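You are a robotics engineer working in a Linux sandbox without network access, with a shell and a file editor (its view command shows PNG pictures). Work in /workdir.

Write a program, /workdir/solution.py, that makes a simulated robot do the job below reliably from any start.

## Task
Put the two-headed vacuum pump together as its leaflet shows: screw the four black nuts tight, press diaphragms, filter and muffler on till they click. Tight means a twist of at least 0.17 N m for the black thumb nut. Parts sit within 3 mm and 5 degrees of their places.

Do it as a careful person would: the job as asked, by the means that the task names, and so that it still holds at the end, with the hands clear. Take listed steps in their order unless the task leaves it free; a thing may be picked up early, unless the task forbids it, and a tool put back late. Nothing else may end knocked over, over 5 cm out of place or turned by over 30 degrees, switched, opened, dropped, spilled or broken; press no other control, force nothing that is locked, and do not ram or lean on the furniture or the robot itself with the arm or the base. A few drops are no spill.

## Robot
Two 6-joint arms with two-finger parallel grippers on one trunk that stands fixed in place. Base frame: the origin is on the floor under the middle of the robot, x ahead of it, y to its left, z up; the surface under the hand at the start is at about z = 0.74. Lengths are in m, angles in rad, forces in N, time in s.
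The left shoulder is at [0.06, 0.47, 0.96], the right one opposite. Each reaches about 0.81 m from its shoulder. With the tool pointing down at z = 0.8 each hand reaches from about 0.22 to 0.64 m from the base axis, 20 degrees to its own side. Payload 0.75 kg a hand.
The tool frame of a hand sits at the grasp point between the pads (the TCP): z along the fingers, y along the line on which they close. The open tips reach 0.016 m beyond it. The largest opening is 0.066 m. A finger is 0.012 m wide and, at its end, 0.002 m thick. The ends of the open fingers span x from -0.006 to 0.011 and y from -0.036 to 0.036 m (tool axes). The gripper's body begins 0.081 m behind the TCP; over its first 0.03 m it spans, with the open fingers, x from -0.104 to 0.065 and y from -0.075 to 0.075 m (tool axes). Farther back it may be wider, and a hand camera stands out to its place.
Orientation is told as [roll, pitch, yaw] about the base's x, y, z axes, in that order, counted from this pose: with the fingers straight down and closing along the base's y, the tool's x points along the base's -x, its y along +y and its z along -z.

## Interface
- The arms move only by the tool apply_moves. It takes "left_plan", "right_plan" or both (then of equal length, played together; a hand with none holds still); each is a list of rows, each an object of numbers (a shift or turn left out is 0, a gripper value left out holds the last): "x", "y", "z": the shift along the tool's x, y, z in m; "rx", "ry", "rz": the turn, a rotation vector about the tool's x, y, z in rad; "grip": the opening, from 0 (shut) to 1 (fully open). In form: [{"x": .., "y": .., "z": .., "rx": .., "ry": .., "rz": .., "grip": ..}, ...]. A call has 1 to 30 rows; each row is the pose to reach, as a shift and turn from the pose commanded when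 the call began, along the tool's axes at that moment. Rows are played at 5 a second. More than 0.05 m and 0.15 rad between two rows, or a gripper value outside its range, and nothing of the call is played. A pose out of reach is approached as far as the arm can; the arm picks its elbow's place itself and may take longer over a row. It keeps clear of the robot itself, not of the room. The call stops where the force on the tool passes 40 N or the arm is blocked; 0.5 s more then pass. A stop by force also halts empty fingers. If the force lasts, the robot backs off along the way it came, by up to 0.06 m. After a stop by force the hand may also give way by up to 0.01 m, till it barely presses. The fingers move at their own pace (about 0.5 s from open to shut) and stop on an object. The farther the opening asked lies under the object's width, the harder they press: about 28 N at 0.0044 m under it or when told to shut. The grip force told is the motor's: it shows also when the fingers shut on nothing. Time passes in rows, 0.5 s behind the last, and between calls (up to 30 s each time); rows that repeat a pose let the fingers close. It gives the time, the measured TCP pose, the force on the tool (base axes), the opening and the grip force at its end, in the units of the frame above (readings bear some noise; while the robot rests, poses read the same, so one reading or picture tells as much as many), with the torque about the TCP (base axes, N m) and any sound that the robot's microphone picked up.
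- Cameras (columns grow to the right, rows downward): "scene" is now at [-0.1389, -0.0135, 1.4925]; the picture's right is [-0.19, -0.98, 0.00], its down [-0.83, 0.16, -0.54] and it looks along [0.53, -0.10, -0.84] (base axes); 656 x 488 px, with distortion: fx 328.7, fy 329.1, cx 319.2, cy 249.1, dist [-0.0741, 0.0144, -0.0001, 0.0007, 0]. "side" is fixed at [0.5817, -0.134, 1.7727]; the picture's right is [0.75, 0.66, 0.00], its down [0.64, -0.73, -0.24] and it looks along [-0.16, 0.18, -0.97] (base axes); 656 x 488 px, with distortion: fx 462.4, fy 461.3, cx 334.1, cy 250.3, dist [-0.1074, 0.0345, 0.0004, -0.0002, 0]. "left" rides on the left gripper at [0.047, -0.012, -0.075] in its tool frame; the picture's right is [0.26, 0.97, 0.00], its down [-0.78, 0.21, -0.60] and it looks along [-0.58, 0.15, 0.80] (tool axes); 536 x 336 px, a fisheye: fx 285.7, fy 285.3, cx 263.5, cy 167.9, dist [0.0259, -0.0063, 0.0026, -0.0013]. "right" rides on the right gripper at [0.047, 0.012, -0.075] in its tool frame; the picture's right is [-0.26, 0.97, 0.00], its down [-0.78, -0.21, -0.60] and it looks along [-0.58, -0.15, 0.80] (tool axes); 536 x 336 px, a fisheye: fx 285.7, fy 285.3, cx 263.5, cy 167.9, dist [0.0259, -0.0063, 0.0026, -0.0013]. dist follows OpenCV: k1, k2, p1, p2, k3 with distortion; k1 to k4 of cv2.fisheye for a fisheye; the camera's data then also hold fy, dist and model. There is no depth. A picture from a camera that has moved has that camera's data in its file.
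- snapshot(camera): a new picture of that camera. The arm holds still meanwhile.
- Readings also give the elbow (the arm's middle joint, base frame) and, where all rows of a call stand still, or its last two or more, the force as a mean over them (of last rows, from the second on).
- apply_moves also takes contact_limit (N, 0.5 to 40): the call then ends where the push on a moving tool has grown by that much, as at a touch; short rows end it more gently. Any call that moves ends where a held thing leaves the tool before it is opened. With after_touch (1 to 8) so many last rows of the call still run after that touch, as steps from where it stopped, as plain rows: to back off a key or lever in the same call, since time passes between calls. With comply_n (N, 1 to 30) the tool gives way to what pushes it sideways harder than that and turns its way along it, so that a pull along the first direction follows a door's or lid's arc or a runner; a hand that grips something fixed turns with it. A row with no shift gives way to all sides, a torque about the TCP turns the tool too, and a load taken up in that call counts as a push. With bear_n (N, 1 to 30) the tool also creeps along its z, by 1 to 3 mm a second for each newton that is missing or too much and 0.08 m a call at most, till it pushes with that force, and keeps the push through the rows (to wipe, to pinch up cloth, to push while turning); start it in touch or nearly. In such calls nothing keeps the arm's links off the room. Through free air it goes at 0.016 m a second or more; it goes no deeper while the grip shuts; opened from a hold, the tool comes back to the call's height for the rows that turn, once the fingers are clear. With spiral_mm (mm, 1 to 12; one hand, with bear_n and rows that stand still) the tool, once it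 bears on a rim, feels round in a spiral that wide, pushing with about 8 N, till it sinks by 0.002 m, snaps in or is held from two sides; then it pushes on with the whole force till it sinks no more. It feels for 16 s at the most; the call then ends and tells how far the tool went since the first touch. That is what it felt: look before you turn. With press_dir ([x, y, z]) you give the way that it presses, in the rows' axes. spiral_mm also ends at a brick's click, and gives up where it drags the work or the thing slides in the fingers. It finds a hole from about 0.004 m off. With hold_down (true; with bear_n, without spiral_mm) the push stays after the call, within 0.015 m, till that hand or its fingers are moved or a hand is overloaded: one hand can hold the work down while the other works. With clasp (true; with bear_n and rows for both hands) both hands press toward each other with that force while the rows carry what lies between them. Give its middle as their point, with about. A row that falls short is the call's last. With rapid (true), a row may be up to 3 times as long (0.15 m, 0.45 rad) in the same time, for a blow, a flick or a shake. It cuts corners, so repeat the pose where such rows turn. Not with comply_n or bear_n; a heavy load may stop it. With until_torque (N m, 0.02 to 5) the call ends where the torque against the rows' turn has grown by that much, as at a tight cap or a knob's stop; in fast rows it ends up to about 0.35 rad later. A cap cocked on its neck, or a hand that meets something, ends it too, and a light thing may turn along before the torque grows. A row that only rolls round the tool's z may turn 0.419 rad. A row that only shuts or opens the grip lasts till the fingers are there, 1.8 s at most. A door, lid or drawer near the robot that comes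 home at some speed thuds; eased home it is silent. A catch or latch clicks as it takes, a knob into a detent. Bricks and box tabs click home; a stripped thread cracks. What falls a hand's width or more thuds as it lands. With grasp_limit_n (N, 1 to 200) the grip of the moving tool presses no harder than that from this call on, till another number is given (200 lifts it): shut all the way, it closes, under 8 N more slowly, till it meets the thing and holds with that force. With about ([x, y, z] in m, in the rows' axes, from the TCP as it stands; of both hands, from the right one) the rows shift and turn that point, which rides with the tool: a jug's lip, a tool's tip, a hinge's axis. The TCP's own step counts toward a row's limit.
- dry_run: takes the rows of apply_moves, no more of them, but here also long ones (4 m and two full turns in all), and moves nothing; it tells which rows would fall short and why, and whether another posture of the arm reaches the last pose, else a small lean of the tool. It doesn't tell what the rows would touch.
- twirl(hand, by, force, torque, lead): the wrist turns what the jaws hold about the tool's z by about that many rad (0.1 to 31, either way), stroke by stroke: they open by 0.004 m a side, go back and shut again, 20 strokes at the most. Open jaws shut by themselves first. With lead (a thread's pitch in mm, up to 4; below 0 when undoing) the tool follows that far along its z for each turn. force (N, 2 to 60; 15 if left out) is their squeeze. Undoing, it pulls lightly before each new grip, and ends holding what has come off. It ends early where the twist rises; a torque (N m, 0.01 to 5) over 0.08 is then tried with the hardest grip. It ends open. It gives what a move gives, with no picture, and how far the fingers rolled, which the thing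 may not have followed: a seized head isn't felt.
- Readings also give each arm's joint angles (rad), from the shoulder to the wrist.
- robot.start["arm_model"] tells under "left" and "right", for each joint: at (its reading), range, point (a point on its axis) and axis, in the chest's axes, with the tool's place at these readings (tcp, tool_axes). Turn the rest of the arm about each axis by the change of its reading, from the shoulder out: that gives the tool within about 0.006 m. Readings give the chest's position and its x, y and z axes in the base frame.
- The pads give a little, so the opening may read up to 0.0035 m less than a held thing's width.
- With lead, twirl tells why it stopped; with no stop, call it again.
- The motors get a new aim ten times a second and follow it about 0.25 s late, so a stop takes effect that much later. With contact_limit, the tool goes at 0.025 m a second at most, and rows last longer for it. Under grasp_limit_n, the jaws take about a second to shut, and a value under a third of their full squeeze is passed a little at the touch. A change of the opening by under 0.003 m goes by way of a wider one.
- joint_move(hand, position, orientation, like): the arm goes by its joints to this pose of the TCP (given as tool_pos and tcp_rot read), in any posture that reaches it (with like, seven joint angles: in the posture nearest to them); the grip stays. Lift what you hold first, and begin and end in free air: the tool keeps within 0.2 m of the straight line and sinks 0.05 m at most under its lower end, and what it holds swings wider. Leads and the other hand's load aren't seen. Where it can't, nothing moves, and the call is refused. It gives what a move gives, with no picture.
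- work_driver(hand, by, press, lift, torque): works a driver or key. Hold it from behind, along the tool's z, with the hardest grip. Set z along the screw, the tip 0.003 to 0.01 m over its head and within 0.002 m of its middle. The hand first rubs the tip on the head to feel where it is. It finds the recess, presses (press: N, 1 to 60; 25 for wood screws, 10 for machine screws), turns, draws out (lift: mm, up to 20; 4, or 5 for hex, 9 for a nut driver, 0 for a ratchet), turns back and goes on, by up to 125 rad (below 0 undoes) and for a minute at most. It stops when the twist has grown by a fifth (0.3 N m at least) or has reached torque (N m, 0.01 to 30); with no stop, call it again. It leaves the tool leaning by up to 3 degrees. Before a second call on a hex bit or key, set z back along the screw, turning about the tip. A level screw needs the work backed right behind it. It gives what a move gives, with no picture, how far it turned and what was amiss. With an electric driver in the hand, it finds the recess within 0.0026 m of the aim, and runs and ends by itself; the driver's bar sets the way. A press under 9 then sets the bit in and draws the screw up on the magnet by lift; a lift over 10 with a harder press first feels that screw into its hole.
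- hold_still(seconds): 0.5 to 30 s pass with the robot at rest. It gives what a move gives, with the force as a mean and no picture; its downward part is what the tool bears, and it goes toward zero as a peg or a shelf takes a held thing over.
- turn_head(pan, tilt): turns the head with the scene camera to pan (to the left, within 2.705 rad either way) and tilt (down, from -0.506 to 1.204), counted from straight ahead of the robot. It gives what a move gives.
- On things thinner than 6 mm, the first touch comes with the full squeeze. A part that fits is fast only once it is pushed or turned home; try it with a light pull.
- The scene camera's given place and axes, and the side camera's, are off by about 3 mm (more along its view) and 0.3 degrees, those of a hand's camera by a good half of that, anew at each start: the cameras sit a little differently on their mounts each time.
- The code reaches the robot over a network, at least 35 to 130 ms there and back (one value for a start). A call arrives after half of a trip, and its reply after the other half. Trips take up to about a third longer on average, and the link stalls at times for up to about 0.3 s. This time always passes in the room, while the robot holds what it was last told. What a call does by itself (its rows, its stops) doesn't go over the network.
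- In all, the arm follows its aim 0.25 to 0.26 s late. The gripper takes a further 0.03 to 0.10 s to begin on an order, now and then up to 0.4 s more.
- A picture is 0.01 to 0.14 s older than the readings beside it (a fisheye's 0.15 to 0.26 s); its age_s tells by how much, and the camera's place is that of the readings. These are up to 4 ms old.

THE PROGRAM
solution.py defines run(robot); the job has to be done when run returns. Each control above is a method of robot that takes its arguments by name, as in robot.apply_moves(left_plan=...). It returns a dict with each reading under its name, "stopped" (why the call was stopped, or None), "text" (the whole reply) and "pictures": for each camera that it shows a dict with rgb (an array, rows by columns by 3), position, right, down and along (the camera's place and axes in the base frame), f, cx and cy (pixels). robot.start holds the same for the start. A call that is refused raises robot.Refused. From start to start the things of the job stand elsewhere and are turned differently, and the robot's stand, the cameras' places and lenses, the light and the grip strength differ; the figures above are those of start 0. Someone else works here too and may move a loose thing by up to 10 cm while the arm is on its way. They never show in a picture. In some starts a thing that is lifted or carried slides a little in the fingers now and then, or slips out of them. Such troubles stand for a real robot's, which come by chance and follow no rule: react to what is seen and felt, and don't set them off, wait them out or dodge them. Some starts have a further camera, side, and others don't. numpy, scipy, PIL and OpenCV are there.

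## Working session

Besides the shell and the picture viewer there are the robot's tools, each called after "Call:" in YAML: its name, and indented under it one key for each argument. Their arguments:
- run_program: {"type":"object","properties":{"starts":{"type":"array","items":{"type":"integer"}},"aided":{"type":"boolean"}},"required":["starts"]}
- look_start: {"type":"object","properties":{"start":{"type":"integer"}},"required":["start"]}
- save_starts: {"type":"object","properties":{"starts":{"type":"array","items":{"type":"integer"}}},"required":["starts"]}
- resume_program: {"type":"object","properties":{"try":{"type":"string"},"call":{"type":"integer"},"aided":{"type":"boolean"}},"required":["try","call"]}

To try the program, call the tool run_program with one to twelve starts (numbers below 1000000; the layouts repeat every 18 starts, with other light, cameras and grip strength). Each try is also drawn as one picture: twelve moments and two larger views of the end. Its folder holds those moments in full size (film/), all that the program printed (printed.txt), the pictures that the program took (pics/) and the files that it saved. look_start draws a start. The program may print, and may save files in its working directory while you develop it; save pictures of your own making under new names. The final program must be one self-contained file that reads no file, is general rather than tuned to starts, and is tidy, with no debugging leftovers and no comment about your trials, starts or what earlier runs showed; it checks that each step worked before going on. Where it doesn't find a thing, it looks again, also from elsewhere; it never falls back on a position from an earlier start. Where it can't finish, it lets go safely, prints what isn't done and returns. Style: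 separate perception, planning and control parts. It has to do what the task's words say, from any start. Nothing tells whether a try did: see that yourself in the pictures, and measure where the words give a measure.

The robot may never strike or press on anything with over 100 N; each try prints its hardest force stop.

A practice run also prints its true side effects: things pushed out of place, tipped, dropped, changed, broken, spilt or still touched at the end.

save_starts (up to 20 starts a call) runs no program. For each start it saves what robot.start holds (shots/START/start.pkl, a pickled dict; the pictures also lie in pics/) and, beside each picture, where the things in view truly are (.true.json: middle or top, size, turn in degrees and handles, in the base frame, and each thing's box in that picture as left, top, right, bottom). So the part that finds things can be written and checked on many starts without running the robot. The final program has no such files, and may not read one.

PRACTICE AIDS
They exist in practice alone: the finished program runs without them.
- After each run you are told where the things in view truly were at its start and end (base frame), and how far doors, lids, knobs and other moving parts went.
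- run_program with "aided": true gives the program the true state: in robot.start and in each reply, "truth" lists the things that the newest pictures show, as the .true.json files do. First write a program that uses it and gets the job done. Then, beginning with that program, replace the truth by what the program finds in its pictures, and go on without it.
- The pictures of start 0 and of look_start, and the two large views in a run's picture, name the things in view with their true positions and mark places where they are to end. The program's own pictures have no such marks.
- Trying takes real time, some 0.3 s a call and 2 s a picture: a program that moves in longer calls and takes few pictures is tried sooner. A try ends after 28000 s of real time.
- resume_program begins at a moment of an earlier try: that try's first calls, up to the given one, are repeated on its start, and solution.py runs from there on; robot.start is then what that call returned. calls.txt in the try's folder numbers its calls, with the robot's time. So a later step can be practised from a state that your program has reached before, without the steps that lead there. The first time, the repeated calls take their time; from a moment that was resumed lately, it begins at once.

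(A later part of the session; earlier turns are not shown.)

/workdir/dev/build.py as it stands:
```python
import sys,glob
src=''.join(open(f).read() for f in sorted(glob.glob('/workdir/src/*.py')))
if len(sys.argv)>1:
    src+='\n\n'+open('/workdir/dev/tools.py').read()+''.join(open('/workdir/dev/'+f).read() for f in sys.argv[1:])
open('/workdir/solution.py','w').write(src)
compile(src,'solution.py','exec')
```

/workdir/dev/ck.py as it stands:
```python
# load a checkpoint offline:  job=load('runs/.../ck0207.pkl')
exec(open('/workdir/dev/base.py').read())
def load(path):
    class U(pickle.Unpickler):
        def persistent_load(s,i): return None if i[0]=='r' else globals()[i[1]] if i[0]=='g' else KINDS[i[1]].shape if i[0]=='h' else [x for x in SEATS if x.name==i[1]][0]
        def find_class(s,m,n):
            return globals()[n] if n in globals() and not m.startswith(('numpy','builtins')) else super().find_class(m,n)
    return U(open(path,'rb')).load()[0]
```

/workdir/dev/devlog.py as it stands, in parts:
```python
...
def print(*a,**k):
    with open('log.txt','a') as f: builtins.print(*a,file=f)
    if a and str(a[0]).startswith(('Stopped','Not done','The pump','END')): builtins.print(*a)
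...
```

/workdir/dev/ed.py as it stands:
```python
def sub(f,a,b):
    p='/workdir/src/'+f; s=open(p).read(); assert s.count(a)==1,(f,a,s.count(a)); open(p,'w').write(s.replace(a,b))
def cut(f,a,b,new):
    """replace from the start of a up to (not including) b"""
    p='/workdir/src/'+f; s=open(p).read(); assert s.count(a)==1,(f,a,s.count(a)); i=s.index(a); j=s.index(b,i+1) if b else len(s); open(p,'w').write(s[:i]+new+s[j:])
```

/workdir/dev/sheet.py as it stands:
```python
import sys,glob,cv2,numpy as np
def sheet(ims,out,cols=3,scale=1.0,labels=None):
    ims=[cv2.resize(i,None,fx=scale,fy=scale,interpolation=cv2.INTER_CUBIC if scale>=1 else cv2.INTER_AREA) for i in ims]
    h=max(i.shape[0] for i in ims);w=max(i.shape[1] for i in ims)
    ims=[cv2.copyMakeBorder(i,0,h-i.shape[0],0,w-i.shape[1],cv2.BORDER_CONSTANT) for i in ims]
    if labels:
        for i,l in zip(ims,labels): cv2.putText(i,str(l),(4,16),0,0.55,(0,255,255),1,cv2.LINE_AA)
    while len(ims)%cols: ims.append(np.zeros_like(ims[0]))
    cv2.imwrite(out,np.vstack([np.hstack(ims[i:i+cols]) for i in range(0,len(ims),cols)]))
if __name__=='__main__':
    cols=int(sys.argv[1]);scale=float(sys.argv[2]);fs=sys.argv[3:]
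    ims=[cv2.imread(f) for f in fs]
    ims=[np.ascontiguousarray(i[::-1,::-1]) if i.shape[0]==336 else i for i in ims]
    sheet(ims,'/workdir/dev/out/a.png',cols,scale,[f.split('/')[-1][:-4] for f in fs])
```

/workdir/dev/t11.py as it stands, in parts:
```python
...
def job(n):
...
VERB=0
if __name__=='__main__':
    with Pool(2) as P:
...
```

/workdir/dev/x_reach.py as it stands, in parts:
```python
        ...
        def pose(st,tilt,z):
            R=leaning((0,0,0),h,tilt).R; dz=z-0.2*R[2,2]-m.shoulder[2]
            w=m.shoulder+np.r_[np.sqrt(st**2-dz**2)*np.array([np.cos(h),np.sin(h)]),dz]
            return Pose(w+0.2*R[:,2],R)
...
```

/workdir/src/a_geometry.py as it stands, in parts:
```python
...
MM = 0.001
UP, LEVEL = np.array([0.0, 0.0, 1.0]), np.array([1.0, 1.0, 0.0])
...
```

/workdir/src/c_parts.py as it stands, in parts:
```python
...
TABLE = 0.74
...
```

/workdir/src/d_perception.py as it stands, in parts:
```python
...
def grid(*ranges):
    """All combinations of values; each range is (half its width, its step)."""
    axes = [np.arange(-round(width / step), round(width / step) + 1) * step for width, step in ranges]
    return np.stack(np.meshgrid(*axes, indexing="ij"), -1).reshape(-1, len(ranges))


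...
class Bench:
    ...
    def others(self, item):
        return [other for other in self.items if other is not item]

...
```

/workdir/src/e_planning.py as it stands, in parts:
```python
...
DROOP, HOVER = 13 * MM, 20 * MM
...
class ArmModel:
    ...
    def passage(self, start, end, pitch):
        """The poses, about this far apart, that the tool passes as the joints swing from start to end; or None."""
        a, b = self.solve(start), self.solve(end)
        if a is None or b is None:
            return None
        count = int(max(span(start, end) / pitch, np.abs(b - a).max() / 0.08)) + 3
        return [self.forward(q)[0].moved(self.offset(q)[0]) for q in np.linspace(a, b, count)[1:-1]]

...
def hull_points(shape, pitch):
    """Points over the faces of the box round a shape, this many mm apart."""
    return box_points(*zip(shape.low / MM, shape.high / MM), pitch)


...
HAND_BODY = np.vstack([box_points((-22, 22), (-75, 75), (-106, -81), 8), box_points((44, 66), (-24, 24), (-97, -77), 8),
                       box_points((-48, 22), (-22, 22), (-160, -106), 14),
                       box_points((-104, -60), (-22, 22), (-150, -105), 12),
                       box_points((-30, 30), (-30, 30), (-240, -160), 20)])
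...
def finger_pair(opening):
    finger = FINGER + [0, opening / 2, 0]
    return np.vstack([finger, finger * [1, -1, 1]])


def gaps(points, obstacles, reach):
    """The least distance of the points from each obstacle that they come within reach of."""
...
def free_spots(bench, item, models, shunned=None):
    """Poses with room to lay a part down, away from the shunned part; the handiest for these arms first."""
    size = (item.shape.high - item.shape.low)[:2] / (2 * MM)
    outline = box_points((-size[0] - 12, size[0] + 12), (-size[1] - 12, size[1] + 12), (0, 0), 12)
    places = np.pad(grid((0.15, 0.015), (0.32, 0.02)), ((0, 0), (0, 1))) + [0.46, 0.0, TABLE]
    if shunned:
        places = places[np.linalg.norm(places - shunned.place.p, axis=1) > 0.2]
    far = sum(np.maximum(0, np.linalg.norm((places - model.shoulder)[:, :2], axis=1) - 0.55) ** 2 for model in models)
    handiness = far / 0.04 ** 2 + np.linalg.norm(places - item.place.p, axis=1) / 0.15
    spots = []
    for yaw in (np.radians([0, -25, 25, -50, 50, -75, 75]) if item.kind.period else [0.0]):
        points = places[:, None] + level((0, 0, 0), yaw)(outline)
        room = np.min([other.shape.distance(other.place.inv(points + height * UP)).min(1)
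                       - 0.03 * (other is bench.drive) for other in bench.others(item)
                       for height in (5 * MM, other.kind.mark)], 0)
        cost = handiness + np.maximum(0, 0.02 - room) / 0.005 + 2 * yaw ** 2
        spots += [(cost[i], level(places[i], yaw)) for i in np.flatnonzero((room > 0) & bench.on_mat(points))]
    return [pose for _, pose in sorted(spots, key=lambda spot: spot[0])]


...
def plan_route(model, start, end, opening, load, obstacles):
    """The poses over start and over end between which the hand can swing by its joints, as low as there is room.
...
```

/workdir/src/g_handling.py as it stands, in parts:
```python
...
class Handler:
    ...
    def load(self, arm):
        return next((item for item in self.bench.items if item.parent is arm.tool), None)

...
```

```bash
cd /workdir; cat dev/sim.py; grep CHECKPOINT runs/038_start57/log.txt runs/038_start60/log.txt runs/037_start78/log.txt | grep "head from" | cut -c1-170 | head -20; python3 dev/sheet.py 2 1 runs/038_start57/v0233.jpg $(ls runs/038_start60/v00*.jpg | head -1)
```

```text
# offline: play the planner's carries on a bench made from the truth
exec(open('/workdir/dev/ck.py').read())
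def bench_of(n):
    s=start_of(n); b=Bench(); seen=[]
    for t in truth_of(n):
        if t['name'] in KINDS and not any(k==t['name'] and np.hypot(*(np.subtract(c,t['centre'])[:2]))<.01 for k,c in seen):
            seen.append((t['name'],t['centre'])); p=true_pose(t); p.p[2]=TABLE; b.items.append(Item(KINDS[t['name']],p))
    b.drive=[i for i in b.items if i.kind is DRIVE][0]; b.origin=b.drive.pose
    b.on_mat=lambda P:((P[...,0]>.3)&(P[...,0]<.78)&(np.abs(P[...,1]+.025)<.36)).all(-1)
    return b,[ArmModel(s,'left'),ArmModel(s,'right')]
def play(b,models,seats):
    story=[]
    for seat in seats:
        place=b.drive.pose(seat.pose.p*[1,3,1])
        for _ in range(8):
            parts=sorted(b.loose([seat.kind]),key=lambda i:np.linalg.norm(i.place.p-place))
            if not parts: break
            plan=next(filter(None,(plan_fetch(b,i,seat,models) for i in parts)),None)
            if plan is None: return story+['FAIL '+seat.name]
            tag=f"{plan.item.kind.name.split()[-1][:4]}{'LR'[plan.model is models[1]]}{plan.cost:.0f}"
            if isinstance(plan,Raking):
                plan.part.pose=plan.part.pose.shifted(plan.pull-.017*unit(plan.pull)); story.append(f'RAKE-{tag}{(plan.part.pose.p[:2]*1e3).round()}')
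            elif plan.item is b.drive: b.drive.pose=plan.goal; story.append(f'SHIFT{((plan.goal.p-b.origin.p)[:2]*1e3).round()}')
            elif plan.is_relay: plan.item.pose=plan.goal; story.append('relay-'+tag)
            else: plan.item.pose=plan.goal; plan.item.attach(b.drive,FITTED); story.append(tag); break
        else: return story+['LOOP '+seat.name]
    return story
def free(b,item):
    return leeway(item.place(hull_points(item.shape,8)),np.zeros(3),b.others(item))>2*MM
runs/038_start57/log.txt:== CHECKPOINT 154 t215.6 cpu24 wall386 red head: red pump head from [450. 222.] L cost 11 tilt 8 hold 0 to [310. -40. 740.]
runs/038_start57/log.txt:== CHECKPOINT 174 t240.5 cpu26 wall427 red head: red pump head from [309. -42.] R cost 4 tilt 12 hold 0 to [537. -94. 816.]
runs/038_start57/log.txt:== CHECKPOINT 201 t274.2 cpu32 wall492 blue head: blue pump head from [ 508. -326.] R cost 13 tilt 8 hold 0 to [355. -20. 740.]
runs/038_start57/log.txt:== CHECKPOINT 222 t303.0 cpu34 wall543 blue head: blue pump head from [359. -12.] L cost 6 tilt 28 hold 0 to [537.  46. 816.]
runs/038_start57/log.txt:== CHECKPOINT 233 t321.4 cpu36 wall569 blue head: blue pump head from [362. -15.] L cost 6 tilt 28 hold 0 to [537.  46. 816.]
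runs/038_start57/log.txt:== CHECKPOINT 242 t335.3 cpu50 wall598 blue head: blue pump head from [363. -15.] L cost 14 tilt 8 hold 0 to [325. -20. 740.]
runs/038_start57/log.txt:== CHECKPOINT 251 t361.6 cpu65 wall641 blue head: blue pump head from [363. -14.] L cost 14 tilt 8 hold 0 to [325. -20. 740.]
runs/038_start57/log.txt:== CHECKPOINT 260 t389.2 cpu68 wall669 blue head: blue pump head from [363. -14.] L cost 6 tilt 28 hold 0 to [538.  46. 816.]
runs/038_start57/log.txt:== CHECKPOINT 269 t403.6 cpu70 wall689 blue head: blue pump head from [363. -14.] L cost 6 tilt 28 hold 0 to [538.  46. 816.]
runs/038_start57/log.txt:== CHECKPOINT 278 t418.4 cpu84 wall722 blue head: blue pump head from [363. -14.] L cost 15 tilt 8 hold 0 to [340.   0. 740.]
runs/038_start57/log.txt:== CHECKPOINT 287 t444.2 cpu102 wall766 blue head: blue pump head from [363. -14.] L cost 15 tilt 8 hold 0 to [340.   0. 740.]
runs/038_start57/log.txt:== CHECKPOINT 296 t474.0 cpu105 wall795 blue head: blue pump head from [363. -14.] L cost 6 tilt 28 hold 0 to [538.  47. 816.]
runs/038_start57/log.txt:== CHECKPOINT 305 t488.6 cpu107 wall814 blue head: blue pump head from [363. -14.] L cost 6 tilt 28 hold 0 to [538.  47. 816.]
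runs/038_start57/log.txt:== CHECKPOINT 314 t503.0 cpu125 wall849 blue head: blue pump head from [363. -14.] L cost 15 tilt 8 hold 0 to [325.   0. 740.]
runs/038_start60/log.txt:== CHECKPOINT 130 t170.9 cpu18 wall296 red head: red pump head from [513. 244.] L cost 12 tilt 8 hold 0 to [310. -40. 740.]
runs/038_start60/log.txt:== CHECKPOINT 153 t199.3 cpu19 wall336 red head: red pump head from [309. -41.] R cost 6 tilt 12 hold 0 to [545. -89. 816.]
runs/038_start60/log.txt:== CHECKPOINT 180 t233.6 cpu27 wall397 blue head: blue pump head from [ 500. -291.] R cost 14 tilt 8 hold 0 to [325.   0. 740.]
runs/038_start60/log.txt:== CHECKPOINT 202 t264.1 cpu28 wall443 blue head: blue pump head from [325.   0.] L cost 8 tilt 24 hold 0 to [544.  52. 816.]
runs/037_start78/log.txt:== CHECKPOINT 129 t167.8 cpu19 wall223 red head: red pump head from [513. 238.] L cost 12 tilt 8 hold 0 to [310.   0. 740.]
runs/037_start78/log.txt:== CHECKPOINT 138 t181.4 cpu23 wall240 red head: red pump head from [450. 258.] L cost 12 tilt 8 hold 0 to [310.   0. 740.]
```

View /workdir/dev/out/a.png

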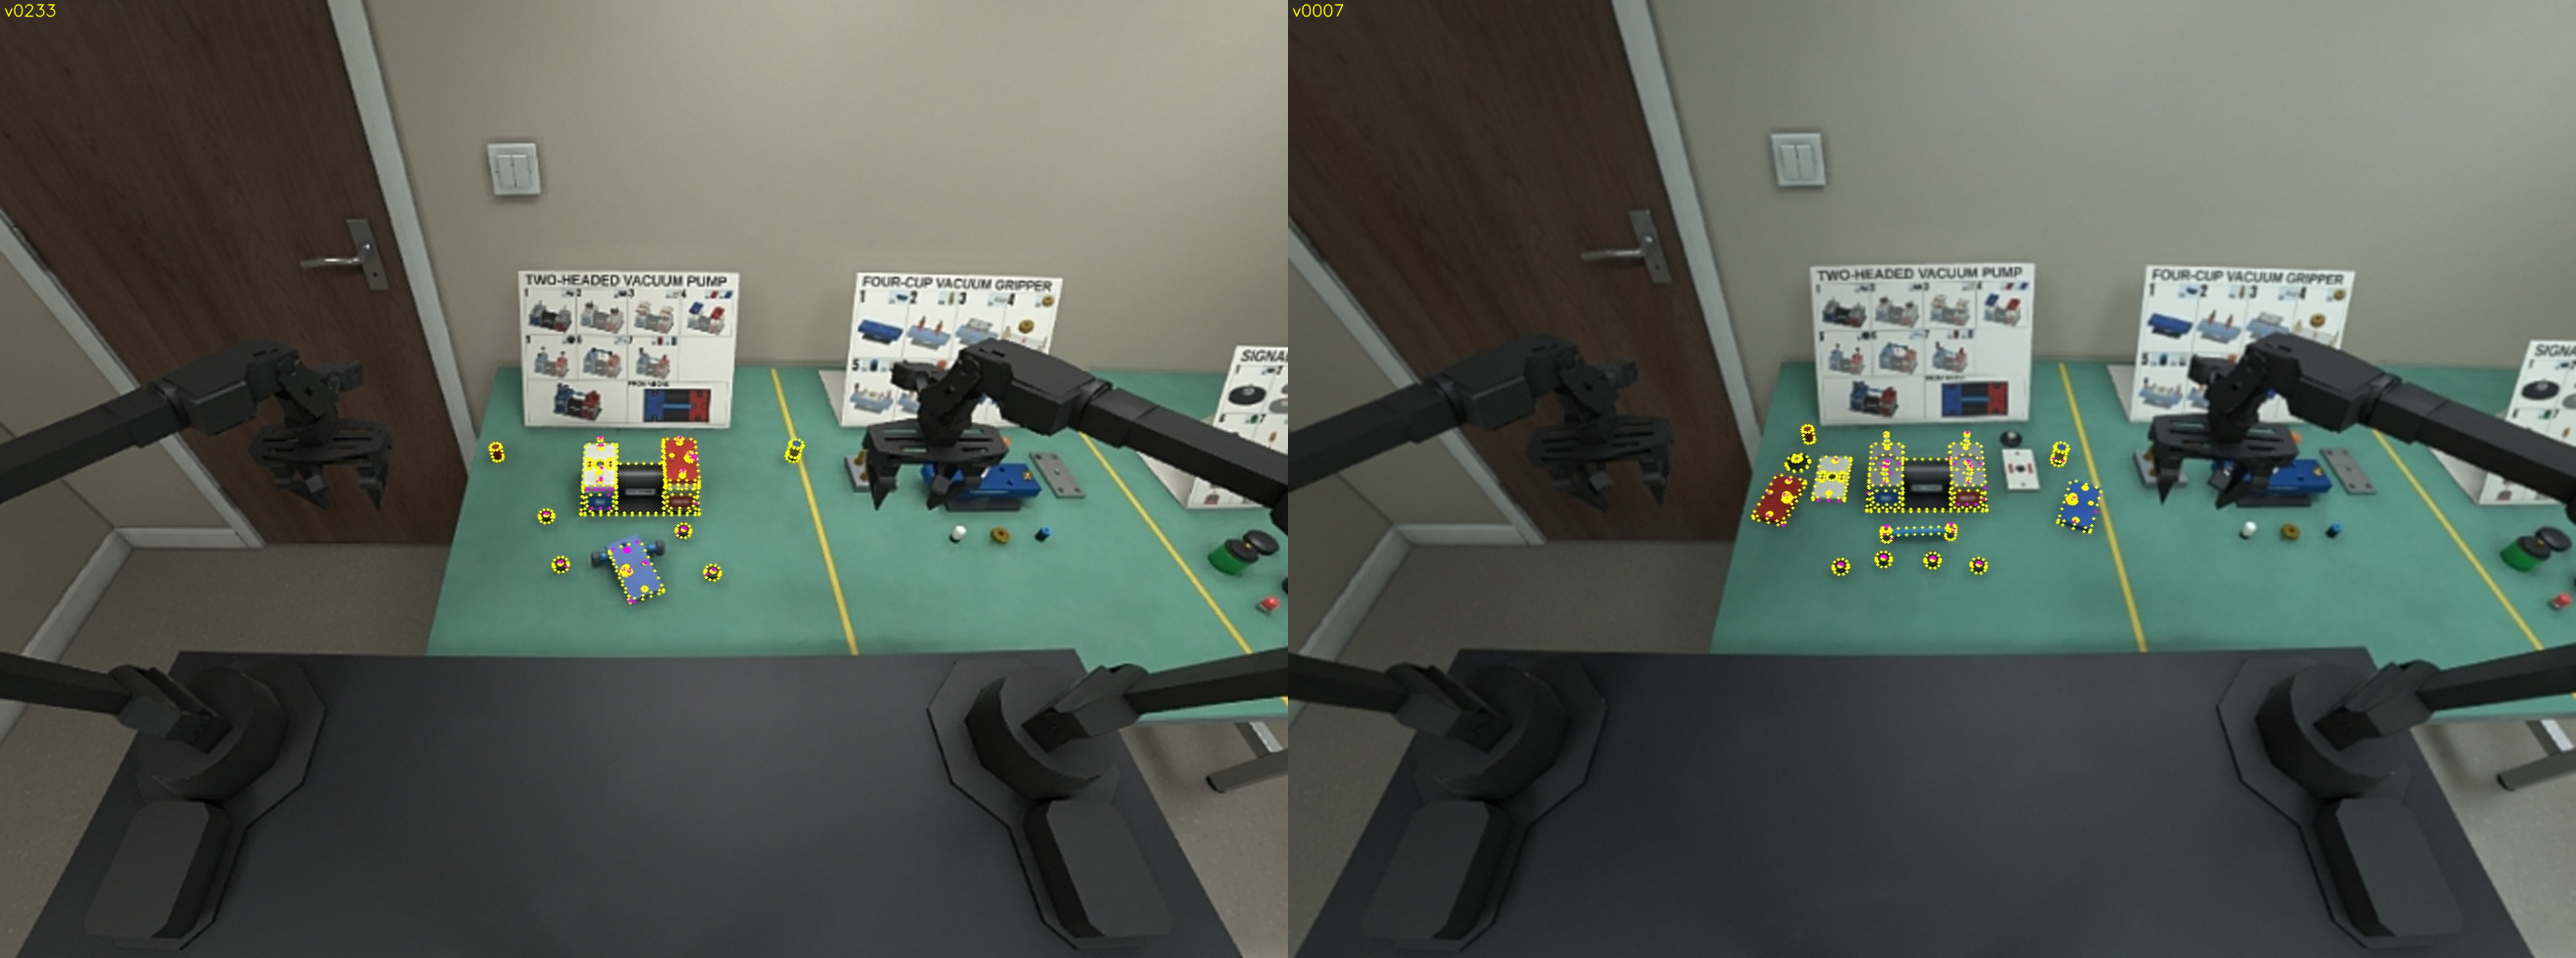

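```bash
cd /workdir; export OMP_NUM_THREADS=1 OPENBLAS_NUM_THREADS=1; sed -i 's/(P\[...,0\]>.3)/(P[...,0]>.243)/' dev/sim.py; python3 - <<'E'
import sys; sys.path.insert(0,'/workdir/dev')
from ed import *
sub('e_planning.py','grid((0.15, 0.015), (0.32, 0.02)), ((0, 0), (0, 1))) + [0.46, 0.0, TABLE]','grid((0.165, 0.015), (0.32, 0.02)), ((0, 0), (0, 1))) + [0.445, 0.0, TABLE]')
E
time python3 dev/t11.py 3 6 5 8 2>&1 | cut -c1-220; python3 dev/build.py devlog.py
```

```text
3 diaL11 r-plaL24 plaL8(1,15!TOP) r-heaL11 r-heaR16 filR11 r-mufL7 41s
6 r-heaL11 r-heaR17 r-pipR15 filR11 r-mufL11 48s
5 r-plaR17 r-plaL14 r-heaL13 r-heaR13 r-pipL17 filR11 r-mufL10 60s
8 r-plaL23 r-heaL10 r-heaR24 r-heaL12 filR11 r-mufL10 52s
real	1m41.892s
user	3m18.137s
sys	0m1.520s
```

```bash
cd /workdir; export OMP_NUM_THREADS=1 OPENBLAS_NUM_THREADS=1; cat > /tmp/d.py <<'E'
src=open('/workdir/dev/t11.py').read().replace("__name__=='__main__'","0")
exec(src)
_route=route
def route(b,m,a,c,opening,load):
    r=_route(b,m,a,c,opening,load)
    if 'TOP' in r:
        print('start',a.p.round(3),'end',c.p.round(3))
        pts=np.vstack([finger_pair(opening),HAND_BODY])[::2]
        if load: pts=np.vstack([pts,load.pose(hull_points(load.shape,5))])
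        way=plan_route(m,a,c,opening,load,b.others(load)); print([w.p.round(3) for w in way])
        P=m.passage(*way,8*MM)
        for t in P[::2]: print(t.p.round(3),round(t(pts)[:,2].min()-TABLE,3),np.round(gaps(np.vstack([t(pts),t(pts)-DROOP*UP]),b.others(load),.008),4))
        raise SystemExit
    return r
print(job(3))
E
python3 /tmp/d.py
```

```text
start [0.31 0.18 0.78] end [0.54 0.04 0.88]
[array([0.35, 0.18, 0.93]), array([0.53, 0.04, 0.93])]
[0.35 0.18 0.93] 0.163 []
[0.36 0.18 0.92] 0.159 []
[0.36 0.17 0.92] 0.155 []
[0.37 0.17 0.92] 0.151 []
[0.37 0.17 0.92] 0.147 []
[0.38 0.17 0.92] 0.144 []
[0.38 0.17 0.92] 0.141 []
[0.38 0.16 0.91] 0.137 []
[0.39 0.16 0.91] 0.134 []
[0.39 0.16 0.91] 0.132 []
[0.4  0.15 0.91] 0.129 []
[0.4  0.15 0.91] 0.127 []
[0.41 0.15 0.91] 0.125 []
[0.41 0.15 0.91] 0.123 []
[0.42 0.14 0.91] 0.122 []
[0.42 0.14 0.91] 0.12 []
[0.42 0.14 0.91] 0.12 []
[0.43 0.14 0.91] 0.119 []
[0.43 0.13 0.91] 0.119 []
[0.44 0.13 0.91] 0.119 []
[0.44 0.13 0.91] 0.119 []
[0.45 0.12 0.91] 0.12 []
[0.45 0.12 0.91] 0.119 []
[0.45 0.12 0.91] 0.119 []
[0.46 0.11 0.91] 0.119 []
[0.46 0.11 0.91] 0.119 []
[0.47 0.11 0.91] 0.119 []
[0.47 0.1  0.91] 0.12 []
[0.47 0.1  0.91] 0.121 []
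[0.48 0.1  0.91] 0.122 []
[0.48 0.09 0.91] 0.123 []
[0.49 0.09 0.91] 0.125 []
[0.49 0.09 0.91] 0.127 []
[0.49 0.08 0.91] 0.129 []
[0.5  0.08 0.91] 0.132 []
[0.5  0.08 0.91] 0.135 []
[0.5  0.07 0.91] 0.138 []
[0.51 0.07 0.92] 0.141 []
[0.51 0.07 0.92] 0.144 []
[0.51 0.06 0.92] 0.148 []
[0.52 0.06 0.92] 0.151 []
[0.52 0.06 0.92] 0.155 []
[0.52 0.05 0.92] 0.159 []
[0.52 0.05 0.93] 0.163 []
```

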